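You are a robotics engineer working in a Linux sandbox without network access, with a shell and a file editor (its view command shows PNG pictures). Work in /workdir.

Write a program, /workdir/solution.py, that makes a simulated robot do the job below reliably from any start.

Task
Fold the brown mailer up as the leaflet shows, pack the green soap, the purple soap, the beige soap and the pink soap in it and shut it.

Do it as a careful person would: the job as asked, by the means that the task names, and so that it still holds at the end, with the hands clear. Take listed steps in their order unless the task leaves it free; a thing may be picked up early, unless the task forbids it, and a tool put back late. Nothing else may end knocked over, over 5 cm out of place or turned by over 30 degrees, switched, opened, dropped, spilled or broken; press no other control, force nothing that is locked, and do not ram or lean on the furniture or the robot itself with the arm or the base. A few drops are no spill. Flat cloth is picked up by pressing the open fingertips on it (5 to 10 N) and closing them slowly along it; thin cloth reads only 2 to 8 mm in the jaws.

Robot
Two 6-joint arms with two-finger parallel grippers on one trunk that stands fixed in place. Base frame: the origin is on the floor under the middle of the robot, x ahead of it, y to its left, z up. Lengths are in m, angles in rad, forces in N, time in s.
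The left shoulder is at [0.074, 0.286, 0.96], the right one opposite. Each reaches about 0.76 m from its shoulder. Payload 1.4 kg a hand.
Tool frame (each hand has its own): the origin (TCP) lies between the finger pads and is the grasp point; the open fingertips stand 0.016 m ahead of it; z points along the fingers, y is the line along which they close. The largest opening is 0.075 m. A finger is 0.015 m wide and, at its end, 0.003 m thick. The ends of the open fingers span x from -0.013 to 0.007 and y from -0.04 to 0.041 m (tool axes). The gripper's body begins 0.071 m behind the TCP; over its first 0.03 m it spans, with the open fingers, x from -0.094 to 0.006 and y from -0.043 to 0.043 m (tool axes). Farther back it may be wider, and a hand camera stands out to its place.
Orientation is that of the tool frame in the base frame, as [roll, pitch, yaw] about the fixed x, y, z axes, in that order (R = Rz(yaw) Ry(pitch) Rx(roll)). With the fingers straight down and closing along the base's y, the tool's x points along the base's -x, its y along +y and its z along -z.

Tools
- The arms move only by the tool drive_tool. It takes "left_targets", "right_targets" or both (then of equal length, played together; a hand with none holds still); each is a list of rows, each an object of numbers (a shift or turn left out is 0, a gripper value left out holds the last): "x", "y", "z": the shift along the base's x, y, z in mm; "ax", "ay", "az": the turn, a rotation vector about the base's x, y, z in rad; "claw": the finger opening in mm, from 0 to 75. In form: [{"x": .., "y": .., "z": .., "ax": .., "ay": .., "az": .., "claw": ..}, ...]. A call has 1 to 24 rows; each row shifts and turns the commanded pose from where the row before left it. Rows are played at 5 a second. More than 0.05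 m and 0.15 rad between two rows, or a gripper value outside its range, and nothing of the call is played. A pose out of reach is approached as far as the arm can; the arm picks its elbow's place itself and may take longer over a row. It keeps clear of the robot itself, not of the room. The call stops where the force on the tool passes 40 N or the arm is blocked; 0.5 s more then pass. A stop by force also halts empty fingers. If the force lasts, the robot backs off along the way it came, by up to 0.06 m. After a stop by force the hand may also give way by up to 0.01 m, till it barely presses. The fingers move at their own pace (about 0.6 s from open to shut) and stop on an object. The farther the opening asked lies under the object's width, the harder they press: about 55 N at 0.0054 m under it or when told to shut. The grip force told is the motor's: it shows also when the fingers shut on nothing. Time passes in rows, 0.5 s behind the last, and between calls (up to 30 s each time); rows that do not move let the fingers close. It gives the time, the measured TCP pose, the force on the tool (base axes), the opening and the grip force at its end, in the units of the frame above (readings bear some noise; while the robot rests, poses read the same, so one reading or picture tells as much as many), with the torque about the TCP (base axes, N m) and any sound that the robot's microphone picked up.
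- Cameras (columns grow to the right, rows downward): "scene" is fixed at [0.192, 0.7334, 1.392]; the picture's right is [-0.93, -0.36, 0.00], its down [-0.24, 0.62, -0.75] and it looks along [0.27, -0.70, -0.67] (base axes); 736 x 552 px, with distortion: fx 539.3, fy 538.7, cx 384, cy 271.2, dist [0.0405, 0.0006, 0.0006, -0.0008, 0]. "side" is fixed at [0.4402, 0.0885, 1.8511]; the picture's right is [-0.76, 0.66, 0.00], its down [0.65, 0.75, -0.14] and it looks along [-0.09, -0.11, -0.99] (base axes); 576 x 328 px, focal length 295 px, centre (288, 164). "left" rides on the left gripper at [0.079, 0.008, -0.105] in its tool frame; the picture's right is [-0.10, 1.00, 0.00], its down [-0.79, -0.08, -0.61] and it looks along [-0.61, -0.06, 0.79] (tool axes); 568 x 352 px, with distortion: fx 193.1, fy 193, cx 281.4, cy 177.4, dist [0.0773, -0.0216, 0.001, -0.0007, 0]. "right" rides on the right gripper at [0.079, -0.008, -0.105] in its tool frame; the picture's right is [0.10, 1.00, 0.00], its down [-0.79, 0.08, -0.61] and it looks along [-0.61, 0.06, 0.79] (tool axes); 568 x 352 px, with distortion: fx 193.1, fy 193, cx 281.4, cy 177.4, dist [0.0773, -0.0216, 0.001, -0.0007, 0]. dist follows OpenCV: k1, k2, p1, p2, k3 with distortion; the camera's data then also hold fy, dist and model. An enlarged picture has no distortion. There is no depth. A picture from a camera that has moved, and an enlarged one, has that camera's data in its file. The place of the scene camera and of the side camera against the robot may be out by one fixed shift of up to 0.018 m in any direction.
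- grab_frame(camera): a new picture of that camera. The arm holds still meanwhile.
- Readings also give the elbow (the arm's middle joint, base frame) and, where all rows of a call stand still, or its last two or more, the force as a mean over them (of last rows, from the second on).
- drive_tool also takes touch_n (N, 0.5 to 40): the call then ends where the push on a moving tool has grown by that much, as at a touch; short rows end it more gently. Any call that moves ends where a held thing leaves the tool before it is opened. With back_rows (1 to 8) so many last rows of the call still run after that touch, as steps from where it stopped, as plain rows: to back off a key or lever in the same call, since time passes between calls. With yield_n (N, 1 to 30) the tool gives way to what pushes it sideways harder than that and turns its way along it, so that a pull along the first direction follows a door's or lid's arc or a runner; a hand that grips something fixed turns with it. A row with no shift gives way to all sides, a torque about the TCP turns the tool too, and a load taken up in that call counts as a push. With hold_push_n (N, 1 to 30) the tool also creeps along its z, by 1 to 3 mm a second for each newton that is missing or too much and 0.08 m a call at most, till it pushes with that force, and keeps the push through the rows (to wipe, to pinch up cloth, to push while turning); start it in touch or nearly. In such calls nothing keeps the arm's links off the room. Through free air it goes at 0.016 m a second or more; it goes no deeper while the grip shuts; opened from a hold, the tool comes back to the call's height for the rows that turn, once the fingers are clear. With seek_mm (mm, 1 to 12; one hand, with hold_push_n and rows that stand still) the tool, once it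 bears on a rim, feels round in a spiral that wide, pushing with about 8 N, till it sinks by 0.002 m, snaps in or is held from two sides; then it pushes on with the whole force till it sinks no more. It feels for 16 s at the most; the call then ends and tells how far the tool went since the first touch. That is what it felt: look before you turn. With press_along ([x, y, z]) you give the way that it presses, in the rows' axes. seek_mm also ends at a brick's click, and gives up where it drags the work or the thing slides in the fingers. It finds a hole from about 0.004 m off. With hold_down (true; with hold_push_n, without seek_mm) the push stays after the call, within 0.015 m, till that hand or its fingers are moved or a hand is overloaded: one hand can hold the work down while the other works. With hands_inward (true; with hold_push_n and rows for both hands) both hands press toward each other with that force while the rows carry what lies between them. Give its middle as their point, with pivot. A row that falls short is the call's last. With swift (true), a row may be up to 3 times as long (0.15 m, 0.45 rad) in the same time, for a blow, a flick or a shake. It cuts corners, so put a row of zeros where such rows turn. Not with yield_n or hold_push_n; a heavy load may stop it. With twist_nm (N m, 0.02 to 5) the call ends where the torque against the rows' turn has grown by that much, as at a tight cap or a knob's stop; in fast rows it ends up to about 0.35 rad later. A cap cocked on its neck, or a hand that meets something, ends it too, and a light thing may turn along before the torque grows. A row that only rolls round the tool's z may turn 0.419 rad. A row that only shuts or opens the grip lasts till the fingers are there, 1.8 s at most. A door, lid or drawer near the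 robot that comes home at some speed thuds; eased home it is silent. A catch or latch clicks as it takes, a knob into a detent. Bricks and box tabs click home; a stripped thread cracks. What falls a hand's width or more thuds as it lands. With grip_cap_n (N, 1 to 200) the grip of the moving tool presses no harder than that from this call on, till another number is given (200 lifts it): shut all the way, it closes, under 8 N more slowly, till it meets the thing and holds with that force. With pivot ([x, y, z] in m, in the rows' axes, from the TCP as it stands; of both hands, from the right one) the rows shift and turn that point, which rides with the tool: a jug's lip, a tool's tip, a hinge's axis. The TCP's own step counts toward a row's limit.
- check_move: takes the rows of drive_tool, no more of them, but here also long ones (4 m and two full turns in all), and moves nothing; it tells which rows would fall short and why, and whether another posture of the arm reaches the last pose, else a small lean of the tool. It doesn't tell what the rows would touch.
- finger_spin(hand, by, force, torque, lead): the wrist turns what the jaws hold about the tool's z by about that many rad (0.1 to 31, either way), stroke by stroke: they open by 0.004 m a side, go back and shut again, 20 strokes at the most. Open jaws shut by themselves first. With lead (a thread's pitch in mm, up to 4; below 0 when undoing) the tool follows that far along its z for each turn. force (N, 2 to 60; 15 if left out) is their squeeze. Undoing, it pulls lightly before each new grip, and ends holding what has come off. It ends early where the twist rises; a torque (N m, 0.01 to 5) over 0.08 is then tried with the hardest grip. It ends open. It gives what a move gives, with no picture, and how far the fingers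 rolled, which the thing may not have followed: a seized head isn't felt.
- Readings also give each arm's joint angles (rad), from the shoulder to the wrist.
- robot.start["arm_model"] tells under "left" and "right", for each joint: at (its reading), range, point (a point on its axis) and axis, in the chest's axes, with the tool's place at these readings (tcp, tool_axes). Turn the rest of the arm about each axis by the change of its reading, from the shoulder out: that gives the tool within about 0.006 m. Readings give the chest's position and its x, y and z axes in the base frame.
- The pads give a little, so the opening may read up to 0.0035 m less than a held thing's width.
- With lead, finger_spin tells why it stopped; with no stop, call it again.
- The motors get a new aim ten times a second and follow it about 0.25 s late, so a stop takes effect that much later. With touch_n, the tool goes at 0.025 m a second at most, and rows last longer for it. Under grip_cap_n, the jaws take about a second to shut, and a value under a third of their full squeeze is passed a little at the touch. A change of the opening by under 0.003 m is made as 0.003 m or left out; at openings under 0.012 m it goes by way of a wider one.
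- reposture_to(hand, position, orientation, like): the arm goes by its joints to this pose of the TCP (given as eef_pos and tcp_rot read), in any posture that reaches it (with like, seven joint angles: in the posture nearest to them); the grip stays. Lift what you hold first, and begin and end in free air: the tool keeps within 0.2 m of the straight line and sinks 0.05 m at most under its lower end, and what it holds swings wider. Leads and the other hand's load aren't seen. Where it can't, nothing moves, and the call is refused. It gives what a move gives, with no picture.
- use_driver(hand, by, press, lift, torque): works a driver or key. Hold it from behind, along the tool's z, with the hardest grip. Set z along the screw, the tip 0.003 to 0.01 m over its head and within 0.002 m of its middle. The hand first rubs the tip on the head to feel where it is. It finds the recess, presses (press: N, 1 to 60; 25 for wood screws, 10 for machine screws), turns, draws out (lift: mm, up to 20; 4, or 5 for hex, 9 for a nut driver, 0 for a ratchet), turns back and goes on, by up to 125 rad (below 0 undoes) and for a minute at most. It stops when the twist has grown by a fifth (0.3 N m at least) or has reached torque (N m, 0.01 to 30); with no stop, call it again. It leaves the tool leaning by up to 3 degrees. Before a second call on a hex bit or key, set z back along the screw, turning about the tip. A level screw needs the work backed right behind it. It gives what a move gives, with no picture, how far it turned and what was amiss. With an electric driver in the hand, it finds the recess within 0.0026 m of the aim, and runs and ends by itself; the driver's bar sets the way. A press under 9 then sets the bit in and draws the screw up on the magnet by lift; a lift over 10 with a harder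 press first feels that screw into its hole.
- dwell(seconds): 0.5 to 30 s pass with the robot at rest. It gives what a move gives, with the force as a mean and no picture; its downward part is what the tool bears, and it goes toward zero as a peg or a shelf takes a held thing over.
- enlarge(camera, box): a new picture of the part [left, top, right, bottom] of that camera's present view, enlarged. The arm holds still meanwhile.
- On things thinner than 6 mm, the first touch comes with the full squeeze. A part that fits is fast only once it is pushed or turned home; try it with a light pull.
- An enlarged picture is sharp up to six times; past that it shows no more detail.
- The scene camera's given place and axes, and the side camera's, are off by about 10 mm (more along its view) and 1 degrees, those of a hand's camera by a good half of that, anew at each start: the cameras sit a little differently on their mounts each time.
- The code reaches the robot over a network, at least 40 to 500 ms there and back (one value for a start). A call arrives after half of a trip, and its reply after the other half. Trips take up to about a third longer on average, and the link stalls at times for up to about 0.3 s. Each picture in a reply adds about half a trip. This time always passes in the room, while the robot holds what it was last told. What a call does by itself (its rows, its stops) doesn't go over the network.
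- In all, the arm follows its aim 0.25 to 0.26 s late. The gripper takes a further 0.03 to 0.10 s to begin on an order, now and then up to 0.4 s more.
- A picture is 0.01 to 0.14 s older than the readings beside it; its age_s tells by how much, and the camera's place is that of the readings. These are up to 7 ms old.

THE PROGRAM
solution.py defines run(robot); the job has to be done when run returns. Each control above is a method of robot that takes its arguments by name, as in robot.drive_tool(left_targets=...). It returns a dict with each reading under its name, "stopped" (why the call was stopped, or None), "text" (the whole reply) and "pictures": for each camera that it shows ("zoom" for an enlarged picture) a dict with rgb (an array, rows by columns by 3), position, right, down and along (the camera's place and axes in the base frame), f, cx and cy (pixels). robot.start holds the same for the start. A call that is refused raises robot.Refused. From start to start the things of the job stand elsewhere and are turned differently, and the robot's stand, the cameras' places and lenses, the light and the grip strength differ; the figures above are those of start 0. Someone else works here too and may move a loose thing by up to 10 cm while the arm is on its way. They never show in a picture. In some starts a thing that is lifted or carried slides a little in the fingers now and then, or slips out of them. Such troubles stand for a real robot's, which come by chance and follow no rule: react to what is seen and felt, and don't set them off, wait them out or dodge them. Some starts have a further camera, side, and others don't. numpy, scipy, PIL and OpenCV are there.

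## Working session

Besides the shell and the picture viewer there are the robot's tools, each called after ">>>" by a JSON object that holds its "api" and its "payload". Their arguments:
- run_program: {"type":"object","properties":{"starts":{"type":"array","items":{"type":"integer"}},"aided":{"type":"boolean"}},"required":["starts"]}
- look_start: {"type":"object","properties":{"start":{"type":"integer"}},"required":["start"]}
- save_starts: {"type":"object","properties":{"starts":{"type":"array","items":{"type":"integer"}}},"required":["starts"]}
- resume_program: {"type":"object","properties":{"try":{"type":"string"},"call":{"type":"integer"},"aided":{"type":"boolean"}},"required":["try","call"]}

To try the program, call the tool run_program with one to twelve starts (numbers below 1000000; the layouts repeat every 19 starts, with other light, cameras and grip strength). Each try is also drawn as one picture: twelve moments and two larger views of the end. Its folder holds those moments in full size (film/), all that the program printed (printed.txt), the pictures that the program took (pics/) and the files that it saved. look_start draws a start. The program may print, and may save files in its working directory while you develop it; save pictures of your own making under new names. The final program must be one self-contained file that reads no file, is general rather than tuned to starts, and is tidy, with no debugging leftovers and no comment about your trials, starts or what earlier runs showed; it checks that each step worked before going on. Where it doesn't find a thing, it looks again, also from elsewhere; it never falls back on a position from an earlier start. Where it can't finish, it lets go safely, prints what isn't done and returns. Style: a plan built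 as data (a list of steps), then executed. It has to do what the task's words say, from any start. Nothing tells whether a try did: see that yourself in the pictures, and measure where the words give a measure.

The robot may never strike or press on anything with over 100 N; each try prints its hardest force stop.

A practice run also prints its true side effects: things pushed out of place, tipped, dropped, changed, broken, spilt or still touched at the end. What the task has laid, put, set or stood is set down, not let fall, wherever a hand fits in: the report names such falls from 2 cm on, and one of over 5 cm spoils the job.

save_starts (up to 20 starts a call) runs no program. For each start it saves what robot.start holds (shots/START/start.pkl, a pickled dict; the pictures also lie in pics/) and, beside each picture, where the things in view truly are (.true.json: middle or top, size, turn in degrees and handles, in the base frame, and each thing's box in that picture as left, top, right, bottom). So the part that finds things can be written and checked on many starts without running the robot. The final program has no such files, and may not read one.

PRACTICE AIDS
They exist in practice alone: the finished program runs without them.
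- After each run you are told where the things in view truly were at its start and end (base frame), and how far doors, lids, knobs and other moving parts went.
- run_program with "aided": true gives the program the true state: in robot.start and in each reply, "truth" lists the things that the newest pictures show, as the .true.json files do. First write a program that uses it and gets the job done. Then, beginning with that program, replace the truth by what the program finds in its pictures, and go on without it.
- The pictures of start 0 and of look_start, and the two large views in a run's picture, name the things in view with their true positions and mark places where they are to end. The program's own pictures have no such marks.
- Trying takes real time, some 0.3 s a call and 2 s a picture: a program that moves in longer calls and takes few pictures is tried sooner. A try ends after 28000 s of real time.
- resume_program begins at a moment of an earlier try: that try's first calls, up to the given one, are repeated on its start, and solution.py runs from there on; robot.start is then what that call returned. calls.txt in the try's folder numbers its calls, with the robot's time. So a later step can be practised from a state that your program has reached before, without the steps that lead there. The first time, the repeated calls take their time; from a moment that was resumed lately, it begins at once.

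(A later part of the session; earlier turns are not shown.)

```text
truly, at the start (base frame, m): brown mailer middle [0.382, 0.208, 0.741], turned -12.0 degrees; green soap middle [0.376, -0.126, 0.754], turned 112.0 degrees; brown mailer inside top [0.383, 0.212, 0.742], turned -12.0 degrees; purple soap middle [0.341, -0.056, 0.754], turned 115.0 degrees; beige soap middle [0.311, -0.158, 0.754], turned 118.0 degrees; pink soap middle [0.276, -0.088, 0.754], turned 121.0 degrees; green soap tray middle [0.326, -0.107, 0.745], turned 116.0 degrees; brown mailer left front ear middle [0.258, 0.152, 0.741], turned to -0.0 degrees (shut 90.0, open 0.0); brown mailer front wall middle [0.364, 0.128, 0.741], turned to 0.0 degrees (shut 90.0, open 0.0); brown mailer left outer wall middle [0.271, 0.233, 0.741], turned to -0.0 degrees (shut 90.0, open 0.0); brown mailer left wall top middle [0.242, 0.239, 0.741], turned to 0.0 degrees (shut 90.0, open 0.0); brown mailer left inner wall middle [0.215, 0.245, 0.741], turned to 0.0 degrees (shut 90.0, open 0.0); brown mailer right front ear middle [0.471, 0.106, 0.741], turned to -0.0 degrees (shut 90.0, open 0.0); brown mailer left back ear middle [0.293, 0.311, 0.741], turned to 0.0 degrees (shut 90.0, open 0.0); brown mailer back wall middle [0.399, 0.289, 0.741], turned to -0.0 degrees (shut 90.0, open 0.0); brown mailer right outer wall middle [0.493, 0.184, 0.741], turned to -0.0 degrees (shut 90.0, open 0.0)
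truly, at the end (base frame, m): brown mailer middle [0.429, 0.083, 0.741], turned -46.0 degrees; green soap middle [0.426, 0.127, 0.752], turned 134.0 degrees; brown mailer inside top [0.432, 0.086, 0.742], turned -46.0 degrees; purple soap middle [0.47, 0.079, 0.752], turned 133.0 degrees; beige soap middle [0.392, 0.097, 0.752], turned 133.0 degrees; pink soap middle [0.429, 0.042, 0.752], turned -46.0 degrees; brown mailer left lid wing middle [0.404, 0.193, 0.85], turned to 0.2 degrees (shut 90.0, open 0.0); brown mailer left back ear middle [0.393, 0.166, 0.766], turned to 89.5 degrees (shut 90.0, open 0.0); brown mailer left wall top middle [0.37, 0.144, 0.794], turned to 83.9 degrees (shut 90.0, open 0.0); brown mailer tuck flap middle [0.471, 0.123, 0.926], turned to 1.3 degrees (shut 90.0, open 0.0); brown mailer left outer wall middle [0.368, 0.146, 0.768], turned to 89.5 degrees (shut 90.0, open 0.0); brown mailer left inner wall middle [0.373, 0.142, 0.769], turned to 95.9 degrees (shut 90.0, open 0.0); brown mailer lid middle [0.47, 0.123, 0.849], turned to -0.5 degrees (shut 90.0, open 0.0); pink face cloth middle [0.61, 0.694, 0.758], its own corners [[0.585, 0.71, 0.743], [0.484, 0.686, 0.745], [0.524, 0.669, 0.763], [0.68, 0.616, 0.743]], 36% lying open; brown mailer left front ear middle [0.348, 0.122, 0.766], turned to 89.5 degrees (shut 90.0, open 0.0); green soap tray middle [0.326, -0.107, 0.745], turned 117.0 degrees
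truly, parts that move: brown mailer left front ear turns from 90 (shut) to 0 (open) degrees: -0 at the start, -10.5 to 139.5 on the way, 89.5 at the end; brown mailer front wall turns from 90 (shut) to 0 (open) degrees: 0 at the start, 0 to 141 on the way, 90.1 at the end; brown mailer left outer wall turns from 90 (shut) to 0 (open) degrees: -0 at the start, -0 to 90.5 on the way, 89.5 at the end; brown mailer left wall top turns from 90 (shut) to 0 (open) degrees: 0 at the start, 0 to 101.3 on the way, 83.9 at the end; brown mailer left inner wall turns from 90 (shut) to 0 (open) degrees: 0 at the start, 0 to 106.6 on the way, 95.9 at the end; brown mailer right front ear turns from 90 (shut) to 0 (open) degrees: -0 at the start, -10.7 to 149.5 on the way, 89.5 at the end; brown mailer left back ear turns from 90 (shut) to 0 (open) degrees: 0 at the start, 0 to 143.4 on the way, 89.5 at the end; brown mailer back wall turns from 90 (shut) to 0 (open) degrees: -0 at the start, -0 to 90.2 on the way, 89.7 at the end
folding the left wing: no free way for the right hand
folding the left wing: no free way for the right hand
folding the left wing: no free way for the right hand
folding the left wing: no free way for the right hand
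folding the left wing: no free way for the right hand
Not done: folding the left wing, folding the tuck flap, folding the lid

start 132: the program ran to its end; ended at 2639 s after 1163 calls; force stops 0; side effects: none; picture: runs/091_start132/film.png
truly, at the start (base frame, m): brown mailer middle [0.42, 0.261, 0.741], turned -108.0 degrees; green soap middle [0.527, -0.079, 0.754], turned -14.0 degrees; brown mailer inside top [0.424, 0.26, 0.742], turned -108.0 degrees; purple soap middle [0.604, -0.092, 0.754], turned -11.0 degrees; beige soap middle [0.539, -0.008, 0.754], turned -8.0 degrees; pink soap middle [0.616, -0.021, 0.754], turned -5.0 degrees; brown mailer right front ear middle [0.31, 0.182, 0.741], turned to -0.0 degrees (shut 90.0, open 0.0); brown mailer right outer wall middle [0.385, 0.153, 0.741], turned to -0.0 degrees (shut 90.0, open 0.0); brown mailer right wall top middle [0.377, 0.125, 0.741], turned to 0.0 degrees (shut 90.0, open 0.0); brown mailer right inner wall middle [0.368, 0.098, 0.741], turned to 0.0 degrees (shut 90.0, open 0.0); brown mailer front wall middle [0.342, 0.286, 0.741], turned to 0.0 degrees (shut 90.0, open 0.0); brown mailer right back ear middle [0.464, 0.133, 0.741], turned to 0.0 degrees (shut 90.0, open 0.0); brown mailer back wall middle [0.499, 0.236, 0.741], turned to -0.0 degrees (shut 90.0, open 0.0); brown mailer left front ear middle [0.376, 0.389, 0.741], turned to -0.0 degrees (shut 90.0, open 0.0); brown mailer left outer wall middle [0.455, 0.369, 0.741], turned to -0.0 degrees (shut 90.0, open 0.0); brown mailer right lid wing middle [0.548, 0.119, 0.741], turned to 0.0 degrees (shut 90.0, open 0.0)
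truly, at the end (base frame, m): brown mailer middle [0.424, 0.116, 0.741], turned -43.0 degrees; green soap middle [0.418, 0.156, 0.752], turned -43.0 degrees; brown mailer inside top [0.427, 0.119, 0.742], turned -43.0 degrees; purple soap middle [0.462, 0.109, 0.752], turned -43.0 degrees; beige soap middle [0.387, 0.125, 0.752], turned -44.0 degrees; pink soap middle [0.429, 0.077, 0.752], turned 137.0 degrees; brown mailer left back ear middle [0.383, 0.196, 0.766], turned to 89.5 degrees (shut 90.0, open 0.0); brown mailer left wall top middle [0.362, 0.173, 0.794], turned to 84.4 degrees (shut 90.0, open 0.0); brown mailer left outer wall middle [0.36, 0.175, 0.768], turned to 89.5 degrees (shut 90.0, open 0.0); brown mailer left inner wall middle [0.364, 0.171, 0.769], turned to 94.7 degrees (shut 90.0, open 0.0); brown mailer left lid wing middle [0.367, 0.169, 0.772], turned to 88.8 degrees (shut 90.0, open 0.0); brown mailer left front ear middle [0.34, 0.15, 0.766], turned to 89.5 degrees (shut 90.0, open 0.0); brown mailer back wall middle [0.462, 0.157, 0.768], turned to 90.8 degrees (shut 90.0, open 0.0); brown mailer lid middle [0.424, 0.116, 0.792], turned to 91.5 degrees (shut 90.0, open 0.0); brown mailer tuck flap middle [0.387, 0.076, 0.766], turned to 88.0 degrees (shut 90.0, open 0.0); brown mailer front wall middle [0.385, 0.075, 0.767], turned to 89.4 degrees (shut 90.0, open 0.0)
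truly, parts that move: brown mailer right front ear turns from 90 (shut) to 0 (open) degrees: -0 at the start, -2.2 to 149.2 on the way, 89.5 at the end; brown mailer right outer wall turns from 90 (shut) to 0 (open) degrees: -0 at the start, -0 to 93.2 on the way, 89.5 at the end; brown mailer right wall top turns from 90 (shut) to 0 (open) degrees: 0 at the start, 0 to 96.8 on the way, 86.5 at the end; brown mailer right inner wall turns from 90 (shut) to 0 (open) degrees: 0 at the start, 0 to 108.4 on the way, 92.7 at the end; brown mailer front wall turns from 90 (shut) to 0 (open) degrees: 0 at the start, 0 to 136.7 on the way, 89.4 at the end; brown mailer right back ear turns from 90 (shut) to 0 (open) degrees: 0 at the start, 0 to 144.8 on the way, 89.5 at the end; brown mailer back wall turns from 90 (shut) to 0 (open) degrees: -0 at the start, -0 to 91.3 on the way, 90.8 at the end; brown mailer left front ear turns from 90 (shut) to 0 (open) degrees: -0 at the start, -2 to 149.6 on the way, 89.5 at the end
The mailer is packed and shut.

start 131: the program ran to its end; ended at 1940 s after 984 calls; force stops 0; side effects: none; picture: runs/091_start131/film.png
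truly, at the start (base frame, m): brown mailer middle [0.468, 0.217, 0.741], turned -103.0 degrees; green soap middle [0.41, -0.206, 0.754], turned -37.0 degrees; brown mailer inside top [0.472, 0.216, 0.742], turned -103.0 degrees; purple soap middle [0.476, -0.248, 0.754], turned -34.0 degrees; beige soap middle [0.449, -0.145, 0.754], turned -31.0 degrees; pink soap middle [0.515, -0.188, 0.754], turned -28.0 degrees; brown mailer right front ear middle [0.365, 0.129, 0.741], turned to -0.0 degrees (shut 90.0, open 0.0); brown mailer front wall middle [0.388, 0.235, 0.741], turned to 0.0 degrees (shut 90.0, open 0.0); brown mailer right outer wall middle [0.443, 0.106, 0.741], turned to -0.0 degrees (shut 90.0, open 0.0); brown mailer right wall top middle [0.437, 0.078, 0.741], turned to 0.0 degrees (shut 90.0, open 0.0); brown mailer right inner wall middle [0.43, 0.05, 0.741], turned to 0.0 degrees (shut 90.0, open 0.0); brown mailer left front ear middle [0.413, 0.341, 0.741], turned to -0.0 degrees (shut 90.0, open 0.0); brown mailer right back ear middle [0.523, 0.093, 0.741], turned to 0.0 degrees (shut 90.0, open 0.0); brown mailer back wall middle [0.549, 0.199, 0.741], turned to -0.0 degrees (shut 90.0, open 0.0); brown mailer left outer wall middle [0.493, 0.328, 0.741], turned to -0.0 degrees (shut 90.0, open 0.0); brown mailer left wall top middle [0.5, 0.356, 0.741], turned to 0.0 degrees (shut 90.0, open 0.0)
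truly, at the end (base frame, m): brown mailer middle [0.424, 0.058, 0.741], turned -92.0 degrees; green soap middle [0.447, 0.093, 0.752], turned -85.0 degrees; brown mailer inside top [0.428, 0.058, 0.742], turned -92.0 degrees; purple soap middle [0.447, 0.03, 0.752], turned -90.0 degrees; beige soap middle [0.402, 0.094, 0.752], turned -91.0 degrees; pink soap middle [0.395, 0.027, 0.752], turned -92.0 degrees; brown mailer left lid wing middle [0.426, 0.136, 0.816], turned to 87.5 degrees (shut 90.0, open 0.0); brown mailer left wall top middle [0.426, 0.143, 0.794], turned to 86.2 degrees (shut 90.0, open 0.0); green soap tray middle [0.463, -0.197, 0.745], turned -33.0 degrees; brown mailer left front ear middle [0.395, 0.143, 0.766], turned to 89.5 degrees (shut 90.0, open 0.0); brown mailer left outer wall middle [0.426, 0.145, 0.768], turned to 89.5 degrees (shut 90.0, open 0.0); brown mailer left inner wall middle [0.426, 0.139, 0.768], turned to 93.0 degrees (shut 90.0, open 0.0); brown mailer left back ear middle [0.457, 0.142, 0.766], turned to 89.5 degrees (shut 90.0, open 0.0); brown mailer tuck flap middle [0.374, 0.06, 0.858], turned to 58.4 degrees (shut 90.0, open 0.0); brown mailer lid middle [0.437, 0.058, 0.829], turned to 48.5 degrees (shut 90.0, open 0.0)
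truly, parts that move: brown mailer right front ear turns from 90 (shut) to 0 (open) degrees: -0 at the start, -14.6 to 152.3 on the way, 89.5 at the end; brown mailer front wall turns from 90 (shut) to 0 (open) degrees: 0 at the start, 0 to 142.9 on the way, 90.1 at the end; brown mailer right outer wall turns from 90 (shut) to 0 (open) degrees: -0 at the start, -0 to 90.7 on the way, 89.5 at the end; brown mailer right wall top turns from 90 (shut) to 0 (open) degrees: 0 at the start, 0 to 100.7 on the way, 83.8 at the end; brown mailer right inner wall turns from 90 (shut) to 0 (open) degrees: 0 at the start, 0 to 105.9 on the way, 95.3 at the end; brown mailer left front ear turns from 90 (shut) to 0 (open) degrees: -0 at the start, -14.4 to 142.8 on the way, 89.5 at the end; brown mailer right back ear turns from 90 (shut) to 0 (open) degrees: 0 at the start, 0 to 145 on the way, 89.5 at the end; brown mailer back wall turns from 90 (shut) to 0 (open) degrees: -0 at the start, -0 to 91.1 on the way, 91.1 at the end
creasing the top of the right wall: the mailer has slid away under the hand
folding the lid: no hand can move the mailer
folding the lid: no hand can move the mailer
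folding the lid: no hand can move the mailer
folding the lid: no hand can move the mailer
folding the lid: no hand can move the mailer
Not done: folding the lid

start 114: the program ran to its end; ended at 2279 s after 1050 calls; force stops 0; side effects: none; picture: runs/091_start114/film.png
truly, at the start (base frame, m): brown mailer middle [0.339, 0.204, 0.741], turned -64.0 degrees; green soap middle [0.52, -0.24, 0.754], turned 100.0 degrees; brown mailer inside top [0.342, 0.206, 0.742], turned -64.0 degrees; purple soap middle [0.5, -0.164, 0.754], turned 103.0 degrees; beige soap middle [0.45, -0.258, 0.754], turned 106.0 degrees; pink soap middle [0.43, -0.182, 0.754], turned 109.0 degrees; brown mailer right front ear middle [0.314, 0.071, 0.741], turned to -0.0 degrees (shut 90.0, open 0.0); brown mailer front wall middle [0.265, 0.168, 0.741], turned to 0.0 degrees (shut 90.0, open 0.0); brown mailer right outer wall middle [0.388, 0.102, 0.741], turned to -0.0 degrees (shut 90.0, open 0.0); brown mailer right wall top middle [0.401, 0.076, 0.741], turned to 0.0 degrees (shut 90.0, open 0.0); brown mailer right inner wall middle [0.414, 0.05, 0.741], turned to 0.0 degrees (shut 90.0, open 0.0); brown mailer right back ear middle [0.459, 0.142, 0.741], turned to 0.0 degrees (shut 90.0, open 0.0); brown mailer left front ear middle [0.218, 0.266, 0.741], turned to -0.0 degrees (shut 90.0, open 0.0); brown mailer back wall middle [0.413, 0.24, 0.741], turned to -0.0 degrees (shut 90.0, open 0.0); brown mailer left outer wall middle [0.289, 0.306, 0.741], turned to -0.0 degrees (shut 90.0, open 0.0); brown mailer left wall top middle [0.276, 0.332, 0.741], turned to 0.0 degrees (shut 90.0, open 0.0)
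truly, at the end (base frame, m): brown mailer middle [0.424, 0.085, 0.741], turned -33.0 degrees; green soap middle [0.412, 0.127, 0.752], turned 147.0 degrees; brown mailer inside top [0.427, 0.088, 0.742], turned -33.0 degrees; purple soap middle [0.463, 0.088, 0.752], turned 148.0 degrees; beige soap middle [0.386, 0.088, 0.752], turned 147.0 degrees; pink soap middle [0.439, 0.05, 0.752], turned 147.0 degrees; brown mailer left back ear middle [0.371, 0.157, 0.766], turned to 89.5 degrees (shut 90.0, open 0.0); green soap tray middle [0.475, -0.211, 0.745], turned 105.0 degrees; brown mailer left wall top middle [0.354, 0.131, 0.794], turned to 83.3 degrees (shut 90.0, open 0.0); pink face cloth middle [0.61, 0.644, 0.758], its own corners [[0.585, 0.66, 0.743], [0.484, 0.636, 0.745], [0.524, 0.619, 0.763], [0.68, 0.566, 0.743]], 36% lying open; brown mailer left outer wall middle [0.351, 0.132, 0.768], turned to 89.5 degrees (shut 90.0, open 0.0); brown mailer left inner wall middle [0.356, 0.129, 0.769], turned to 95.8 degrees (shut 90.0, open 0.0); brown mailer left lid wing middle [0.36, 0.127, 0.772], turned to 90.6 degrees (shut 90.0, open 0.0); brown mailer back wall middle [0.455, 0.132, 0.768], turned to 90.8 degrees (shut 90.0, open 0.0); brown mailer lid middle [0.425, 0.085, 0.792], turned to 91.5 degrees (shut 90.0, open 0.0)
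truly, parts that move: brown mailer right front ear turns from 90 (shut) to 0 (open) degrees: -0 at the start, -21.1 to 151 on the way, 89.5 at the end; brown mailer front wall turns from 90 (shut) to 0 (open) degrees: 0 at the start, 0 to 144.9 on the way, 89.6 at the end; brown mailer right outer wall turns from 90 (shut) to 0 (open) degrees: -0 at the start, -0 to 90.5 on the way, 89.5 at the end; brown mailer right wall top turns from 90 (shut) to 0 (open) degrees: 0 at the start, 0 to 100.1 on the way, 84.1 at the end; brown mailer right inner wall turns from 90 (shut) to 0 (open) degrees: 0 at the start, 0 to 108.2 on the way, 95 at the end; brown mailer right back ear turns from 90 (shut) to 0 (open) degrees: 0 at the start, 0 to 150.4 on the way, 89.5 at the end; brown mailer left front ear turns from 90 (shut) to 0 (open) degrees: -0 at the start, -20.8 to 144.3 on the way, 89.5 at the end; brown mailer back wall turns from 90 (shut) to 0 (open) degrees: -0 at the start, -0 to 91.1 on the way, 90.8 at the end
The mailer is packed and shut.

start 115: the program ran to its end; ended at 2145 s after 1172 calls; force stops 1, the hardest at 40 N; side effects: none; picture: runs/091_start115/film.png
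truly, at the start (base frame, m): brown mailer middle [0.437, 0.117, 0.741], turned -19.0 degrees; green soap middle [0.524, -0.123, 0.754], turned -177.0 degrees; brown mailer inside top [0.439, 0.121, 0.742], turned -19.0 degrees; purple soap middle [0.447, -0.133, 0.754], turned -174.0 degrees; beige soap middle [0.533, -0.194, 0.754], turned -171.0 degrees; pink soap middle [0.456, -0.204, 0.754], turned -168.0 degrees; brown mailer left front ear middle [0.308, 0.077, 0.741], turned to -0.0 degrees (shut 90.0, open 0.0); brown mailer left wall top middle [0.303, 0.164, 0.741], turned to 0.0 degrees (shut 90.0, open 0.0); brown mailer left inner wall middle [0.276, 0.174, 0.741], turned to 0.0 degrees (shut 90.0, open 0.0); brown mailer left outer wall middle [0.33, 0.155, 0.741], turned to -0.0 degrees (shut 90.0, open 0.0); brown mailer front wall middle [0.41, 0.04, 0.741], turned to 0.0 degrees (shut 90.0, open 0.0); brown mailer left back ear middle [0.362, 0.23, 0.741], turned to 0.0 degrees (shut 90.0, open 0.0); brown mailer back wall middle [0.465, 0.195, 0.741], turned to -0.0 degrees (shut 90.0, open 0.0); brown mailer right front ear middle [0.513, 0.005, 0.741], turned to -0.0 degrees (shut 90.0, open 0.0); brown mailer left lid wing middle [0.401, 0.305, 0.741], turned to 0.0 degrees (shut 90.0, open 0.0); brown mailer right outer wall middle [0.545, 0.08, 0.741], turned to -0.0 degrees (shut 90.0, open 0.0)
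truly, at the end (base frame, m): brown mailer middle [0.439, 0.076, 0.741], turned -33.0 degrees; green soap middle [0.426, 0.123, 0.752], turned 148.0 degrees; brown mailer inside top [0.441, 0.079, 0.742], turned -33.0 degrees; purple soap middle [0.48, 0.08, 0.752], turned 146.0 degrees; beige soap middle [0.401, 0.08, 0.752], turned 146.0 degrees; pink soap middle [0.454, 0.04, 0.752], turned -33.0 degrees; brown mailer left back ear middle [0.385, 0.148, 0.766], turned to 89.5 degrees (shut 90.0, open 0.0); brown mailer left wall top middle [0.368, 0.122, 0.794], turned to 84.4 degrees (shut 90.0, open 0.0); brown mailer left outer wall middle [0.366, 0.124, 0.768], turned to 89.5 degrees (shut 90.0, open 0.0); brown mailer left inner wall middle [0.371, 0.12, 0.769], turned to 94.8 degrees (shut 90.0, open 0.0); brown mailer left lid wing middle [0.373, 0.118, 0.772], turned to 88.8 degrees (shut 90.0, open 0.0); green soap tray middle [0.49, -0.163, 0.745], turned -173.0 degrees; brown mailer back wall middle [0.469, 0.123, 0.768], turned to 90.8 degrees (shut 90.0, open 0.0); brown mailer left front ear middle [0.35, 0.096, 0.766], turned to 89.5 degrees (shut 90.0, open 0.0); pink face cloth middle [0.66, 0.694, 0.758], its own corners [[0.635, 0.71, 0.743], [0.534, 0.686, 0.745], [0.574, 0.669, 0.763], [0.73, 0.616, 0.743]], 36% lying open; brown mailer lid middle [0.439, 0.077, 0.792], turned to 91.5 degrees (shut 90.0, open 0.0)
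truly, parts that move: brown mailer left front ear turns from 90 (shut) to 0 (open) degrees: -0 at the start, -13.1 to 147.6 on the way, 89.5 at the end; brown mailer left wall top turns from 90 (shut) to 0 (open) degrees: 0 at the start, 0 to 101.3 on the way, 84.4 at the end; brown mailer left inner wall turns from 90 (shut) to 0 (open) degrees: 0 at the start, 0 to 98.8 on the way, 94.8 at the end; brown mailer left outer wall turns from 90 (shut) to 0 (open) degrees: -0 at the start, -0 to 90.5 on the way, 89.5 at the end; brown mailer front wall turns from 90 (shut) to 0 (open) degrees: 0 at the start, 0 to 142.3 on the way, 89.4 at the end; brown mailer left back ear turns from 90 (shut) to 0 (open) degrees: 0 at the start, 0 to 151.2 on the way, 89.5 at the end; brown mailer back wall turns from 90 (shut) to 0 (open) degrees: -0 at the start, -0.1 to 91.2 on the way, 90.8 at the end; brown mailer right front ear turns from 90 (shut) to 0 (open) degrees: -0 at the start, -13.3 to 147.1 on the way, 89.5 at the end
creasing the top of the right wall: the mailer has slid away under the hand
packing the purple soap: stopped in row 1 (right hand): the force on the tool passed its limit at 40 N (the readings are from after the stop); the commanded pose is now the measured one
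The mailer is packed and shut.

start 116: the program ran to its end; ended at 2476 s after 1147 calls; force stops 0; side effects: none; picture: runs/091_start116/film.png
truly, at the start (base frame, m): brown mailer middle [0.356, 0.137, 0.741], turned -114.0 degrees; green soap middle [0.367, -0.236, 0.754], turned -153.0 degrees; brown mailer inside top [0.359, 0.136, 0.742], turned -114.0 degrees; purple soap middle [0.301, -0.276, 0.754], turned -150.0 degrees; beige soap middle [0.405, -0.297, 0.754], turned -147.0 degrees; pink soap middle [0.338, -0.338, 0.754], turned -144.0 degrees; brown mailer right front ear middle [0.237, 0.071, 0.741], turned to -0.0 degrees (shut 90.0, open 0.0); brown mailer right outer wall middle [0.31, 0.034, 0.741], turned to -0.0 degrees (shut 90.0, open 0.0); brown mailer right wall top middle [0.298, 0.007, 0.741], turned to 0.0 degrees (shut 90.0, open 0.0); brown mailer right inner wall middle [0.286, -0.019, 0.741], turned to 0.0 degrees (shut 90.0, open 0.0); green soap tray middle [0.353, -0.287, 0.745], turned -148.0 degrees; brown mailer front wall middle [0.281, 0.171, 0.741], turned to 0.0 degrees (shut 90.0, open 0.0); brown mailer right back ear middle [0.386, 0.005, 0.741], turned to 0.0 degrees (shut 90.0, open 0.0); brown mailer back wall middle [0.431, 0.104, 0.741], turned to -0.0 degrees (shut 90.0, open 0.0); brown mailer right lid wing middle [0.468, -0.018, 0.741], turned to 0.0 degrees (shut 90.0, open 0.0); brown mailer left front ear middle [0.326, 0.27, 0.741], turned to -0.0 degrees (shut 90.0, open 0.0)
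truly, at the end (base frame, m): brown mailer middle [0.43, 0.093, 0.741], turned -32.0 degrees; green soap middle [0.416, 0.127, 0.752], turned -36.0 degrees; brown mailer inside top [0.432, 0.097, 0.742], turned -32.0 degrees; purple soap middle [0.469, 0.089, 0.752], turned -33.0 degrees; beige soap middle [0.389, 0.09, 0.752], turned -33.0 degrees; pink soap middle [0.443, 0.049, 0.752], turned -30.0 degrees; green soap tray middle [0.353, -0.287, 0.745], turned -148.0 degrees; pink face cloth middle [0.61, 0.594, 0.758], its own corners [[0.585, 0.61, 0.743], [0.484, 0.586, 0.745], [0.524, 0.569, 0.763], [0.68, 0.516, 0.743]], 36% lying open; brown mailer left back ear middle [0.376, 0.165, 0.766], turned to 89.5 degrees (shut 90.0, open 0.0); brown mailer left wall top middle [0.359, 0.138, 0.794], turned to 83.7 degrees (shut 90.0, open 0.0); brown mailer left outer wall middle [0.356, 0.14, 0.768], turned to 89.5 degrees (shut 90.0, open 0.0); brown mailer left inner wall middle [0.362, 0.137, 0.769], turned to 95.4 degrees (shut 90.0, open 0.0); brown mailer left lid wing middle [0.366, 0.134, 0.772], turned to 93.6 degrees (shut 90.0, open 0.0); brown mailer back wall middle [0.46, 0.141, 0.768], turned to 90.8 degrees (shut 90.0, open 0.0); brown mailer left front ear middle [0.342, 0.111, 0.766], turned to 89.5 degrees (shut 90.0, open 0.0); brown mailer lid middle [0.431, 0.094, 0.792], turned to 91.5 degrees (shut 90.0, open 0.0)
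truly, parts that move: brown mailer right front ear turns from 90 (shut) to 0 (open) degrees: -0 at the start, -17 to 146.3 on the way, 89.5 at the end; brown mailer right outer wall turns from 90 (shut) to 0 (open) degrees: -0 at the start, -0 to 90.5 on the way, 89.5 at the end; brown mailer right wall top turns from 90 (shut) to 0 (open) degrees: 0 at the start, 0 to 100.7 on the way, 83.4 at the end; brown mailer right inner wall turns from 90 (shut) to 0 (open) degrees: 0 at the start, 0 to 108.2 on the way, 95.8 at the end; brown mailer front wall turns from 90 (shut) to 0 (open) degrees: 0 at the start, 0 to 143.4 on the way, 89.4 at the end; brown mailer right back ear turns from 90 (shut) to 0 (open) degrees: 0 at the start, 0 to 144.5 on the way, 89.5 at the end; brown mailer back wall turns from 90 (shut) to 0 (open) degrees: -0 at the start, -0 to 91.5 on the way, 90.8 at the end; brown mailer right lid wing turns from 90 (shut) to 0 (open) degrees: 0 at the start, 0 to 155.2 on the way, 91.9 at the end
The mailer is packed and shut.

start 118: the program ran to its end; ended at 2096 s after 992 calls; force stops 0; side effects: none; picture: runs/091_start118/film.png
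truly, at the start (base frame, m): brown mailer middle [0.323, 0.184, 0.741], turned -104.0 degrees; green soap middle [0.467, -0.165, 0.754], turned 115.0 degrees; brown mailer inside top [0.327, 0.183, 0.742], turned -104.0 degrees; purple soap middle [0.428, -0.097, 0.754], turned 118.0 degrees; beige soap middle [0.404, -0.201, 0.754], turned 121.0 degrees; pink soap middle [0.365, -0.133, 0.754], turned 124.0 degrees; green soap tray middle [0.416, -0.149, 0.745], turned 120.0 degrees; brown mailer right outer wall middle [0.296, 0.074, 0.741], turned to -0.0 degrees (shut 90.0, open 0.0); brown mailer right wall top middle [0.289, 0.046, 0.741], turned to 0.0 degrees (shut 90.0, open 0.0); brown mailer right back ear middle [0.376, 0.059, 0.741], turned to 0.0 degrees (shut 90.0, open 0.0); brown mailer back wall middle [0.403, 0.164, 0.741], turned to -0.0 degrees (shut 90.0, open 0.0); brown mailer right front ear middle [0.218, 0.098, 0.741], turned to -0.0 degrees (shut 90.0, open 0.0); brown mailer front wall middle [0.243, 0.204, 0.741], turned to 0.0 degrees (shut 90.0, open 0.0); brown mailer right inner wall middle [0.282, 0.018, 0.741], turned to 0.0 degrees (shut 90.0, open 0.0); brown mailer right lid wing middle [0.461, 0.051, 0.741], turned to 0.0 degrees (shut 90.0, open 0.0); brown mailer lid middle [0.482, 0.145, 0.741], turned to -0.0 degrees (shut 90.0, open 0.0)
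truly, at the end (base frame, m): brown mailer middle [0.439, 0.084, 0.741], turned -30.0 degrees; green soap middle [0.42, 0.123, 0.752], turned 155.0 degrees; brown mailer inside top [0.441, 0.088, 0.742], turned -30.0 degrees; purple soap middle [0.476, 0.089, 0.752], turned 150.0 degrees; beige soap middle [0.399, 0.081, 0.752], turned 151.0 degrees; pink soap middle [0.451, 0.044, 0.752], turned 149.0 degrees; brown mailer left back ear middle [0.381, 0.153, 0.766], turned to 89.5 degrees (shut 90.0, open 0.0); brown mailer left wall top middle [0.365, 0.126, 0.794], turned to 85.9 degrees (shut 90.0, open 0.0); brown mailer left outer wall middle [0.363, 0.127, 0.768], turned to 89.5 degrees (shut 90.0, open 0.0); green soap tray middle [0.416, -0.149, 0.745], turned 120.0 degrees; brown mailer left inner wall middle [0.368, 0.124, 0.768], turned to 93.3 degrees (shut 90.0, open 0.0); brown mailer left lid wing middle [0.372, 0.122, 0.772], turned to 92.7 degrees (shut 90.0, open 0.0); brown mailer back wall middle [0.466, 0.133, 0.768], turned to 90.8 degrees (shut 90.0, open 0.0); brown mailer left front ear middle [0.35, 0.098, 0.766], turned to 89.5 degrees (shut 90.0, open 0.0); brown mailer lid middle [0.439, 0.085, 0.792], turned to 91.5 degrees (shut 90.0, open 0.0)
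truly, parts that move: brown mailer right outer wall turns from 90 (shut) to 0 (open) degrees: -0 at the start, -0 to 90.5 on the way, 89.5 at the end; brown mailer right wall top turns from 90 (shut) to 0 (open) degrees: 0 at the start, 0 to 99.8 on the way, 86 at the end; brown mailer right back ear turns from 90 (shut) to 0 (open) degrees: 0 at the start, 0 to 144.6 on the way, 89.5 at the end; brown mailer back wall turns from 90 (shut) to 0 (open) degrees: -0 at the start, -0 to 91.3 on the way, 90.8 at the end; brown mailer right front ear turns from 90 (shut) to 0 (open) degrees: -0 at the start, -14 to 134.9 on the way, 89.5 at the end; brown mailer front wall turns from 90 (shut) to 0 (open) degrees: 0 at the start, 0 to 142.6 on the way, 89.5 at the end; brown mailer right inner wall turns from 90 (shut) to 0 (open) degrees: 0 at the start, 0 to 98.3 on the way, 93.2 at the end; brown mailer right lid wing turns from 90 (shut) to 0 (open) degrees: 0 at the start, 0 to 150 on the way, 88.8 at the end
The mailer is packed and shut.
```

```bash
cd /workdir; ls runs/091_start120 runs/091_start120/pics | head -14; ls runs/091_start120/pics | tail -70 | grep png | tr '\n' ' '; cat $(ls runs/091_start120/pics/*.json | tail -1); grep -c . runs/091_start120/calls.txt; grep -n "grab_frame" runs/091_start120/calls.txt | tail -42 | awk '{printf "%s ", $1}'
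```

```text
runs/091_start120:
calls.txt
film
film.png
pics
printed.txt
solution.py

runs/091_start120/pics:
000_left.json
000_left.png
000_right.json
000_right.png
000_scene.json
743_left.png 756_right.png 758_right.png 781_left.png 782_right.png 785_left.png 799_right.png 801_right.png 824_right.png 830_left.png 831_right.png 835_left.png 845_left.png 846_right.png 851_left.png 852_right.png 854_right.png 862_left.png 883_left.png 884_right.png 887_right.png 895_left.png 922_left.png 923_right.png 927_left.png 928_right.png 930_right.png 935_left.png 946_left.png 957_left.png 960_left.png 971_left.png 981_left.png 985_left.png 996_left.png {"position": [0.3113, 0.2259, 0.8837], "right": [0.2216, 0.9737, 0.0529], "down": [0.3133, -0.1224, 0.9417], "along": [0.9235, -0.1921, -0.3321], "f": 193.1, "cx": 281.4, "cy": 177.4, "fy": 193.0, "dist": [0.0773, -0.0216, 0.001, -0.0007, 0], "model": "radial", "age_s": 0.032}1085
965:965 967:967 969:969 971:971 973:973 976:976 979:979 981:981 983:983 987:987 991:991 992:992 995:995 999:999 1001:1001 1003:1003 1005:1005 1007:1007 1009:1009 1013:1013 1016:1016 1017:1017 1020:1020 1024:1024 1026:1026 1028:1028 1030:1030 1032:1032 1034:1034 1037:1037 1040:1040 1042:1042 1044:1044 1048:1048 1052:1052 1053:1053 1056:1056 1060:1060 1064:1064 1080:1080 1081:1081 1083:1083 
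```

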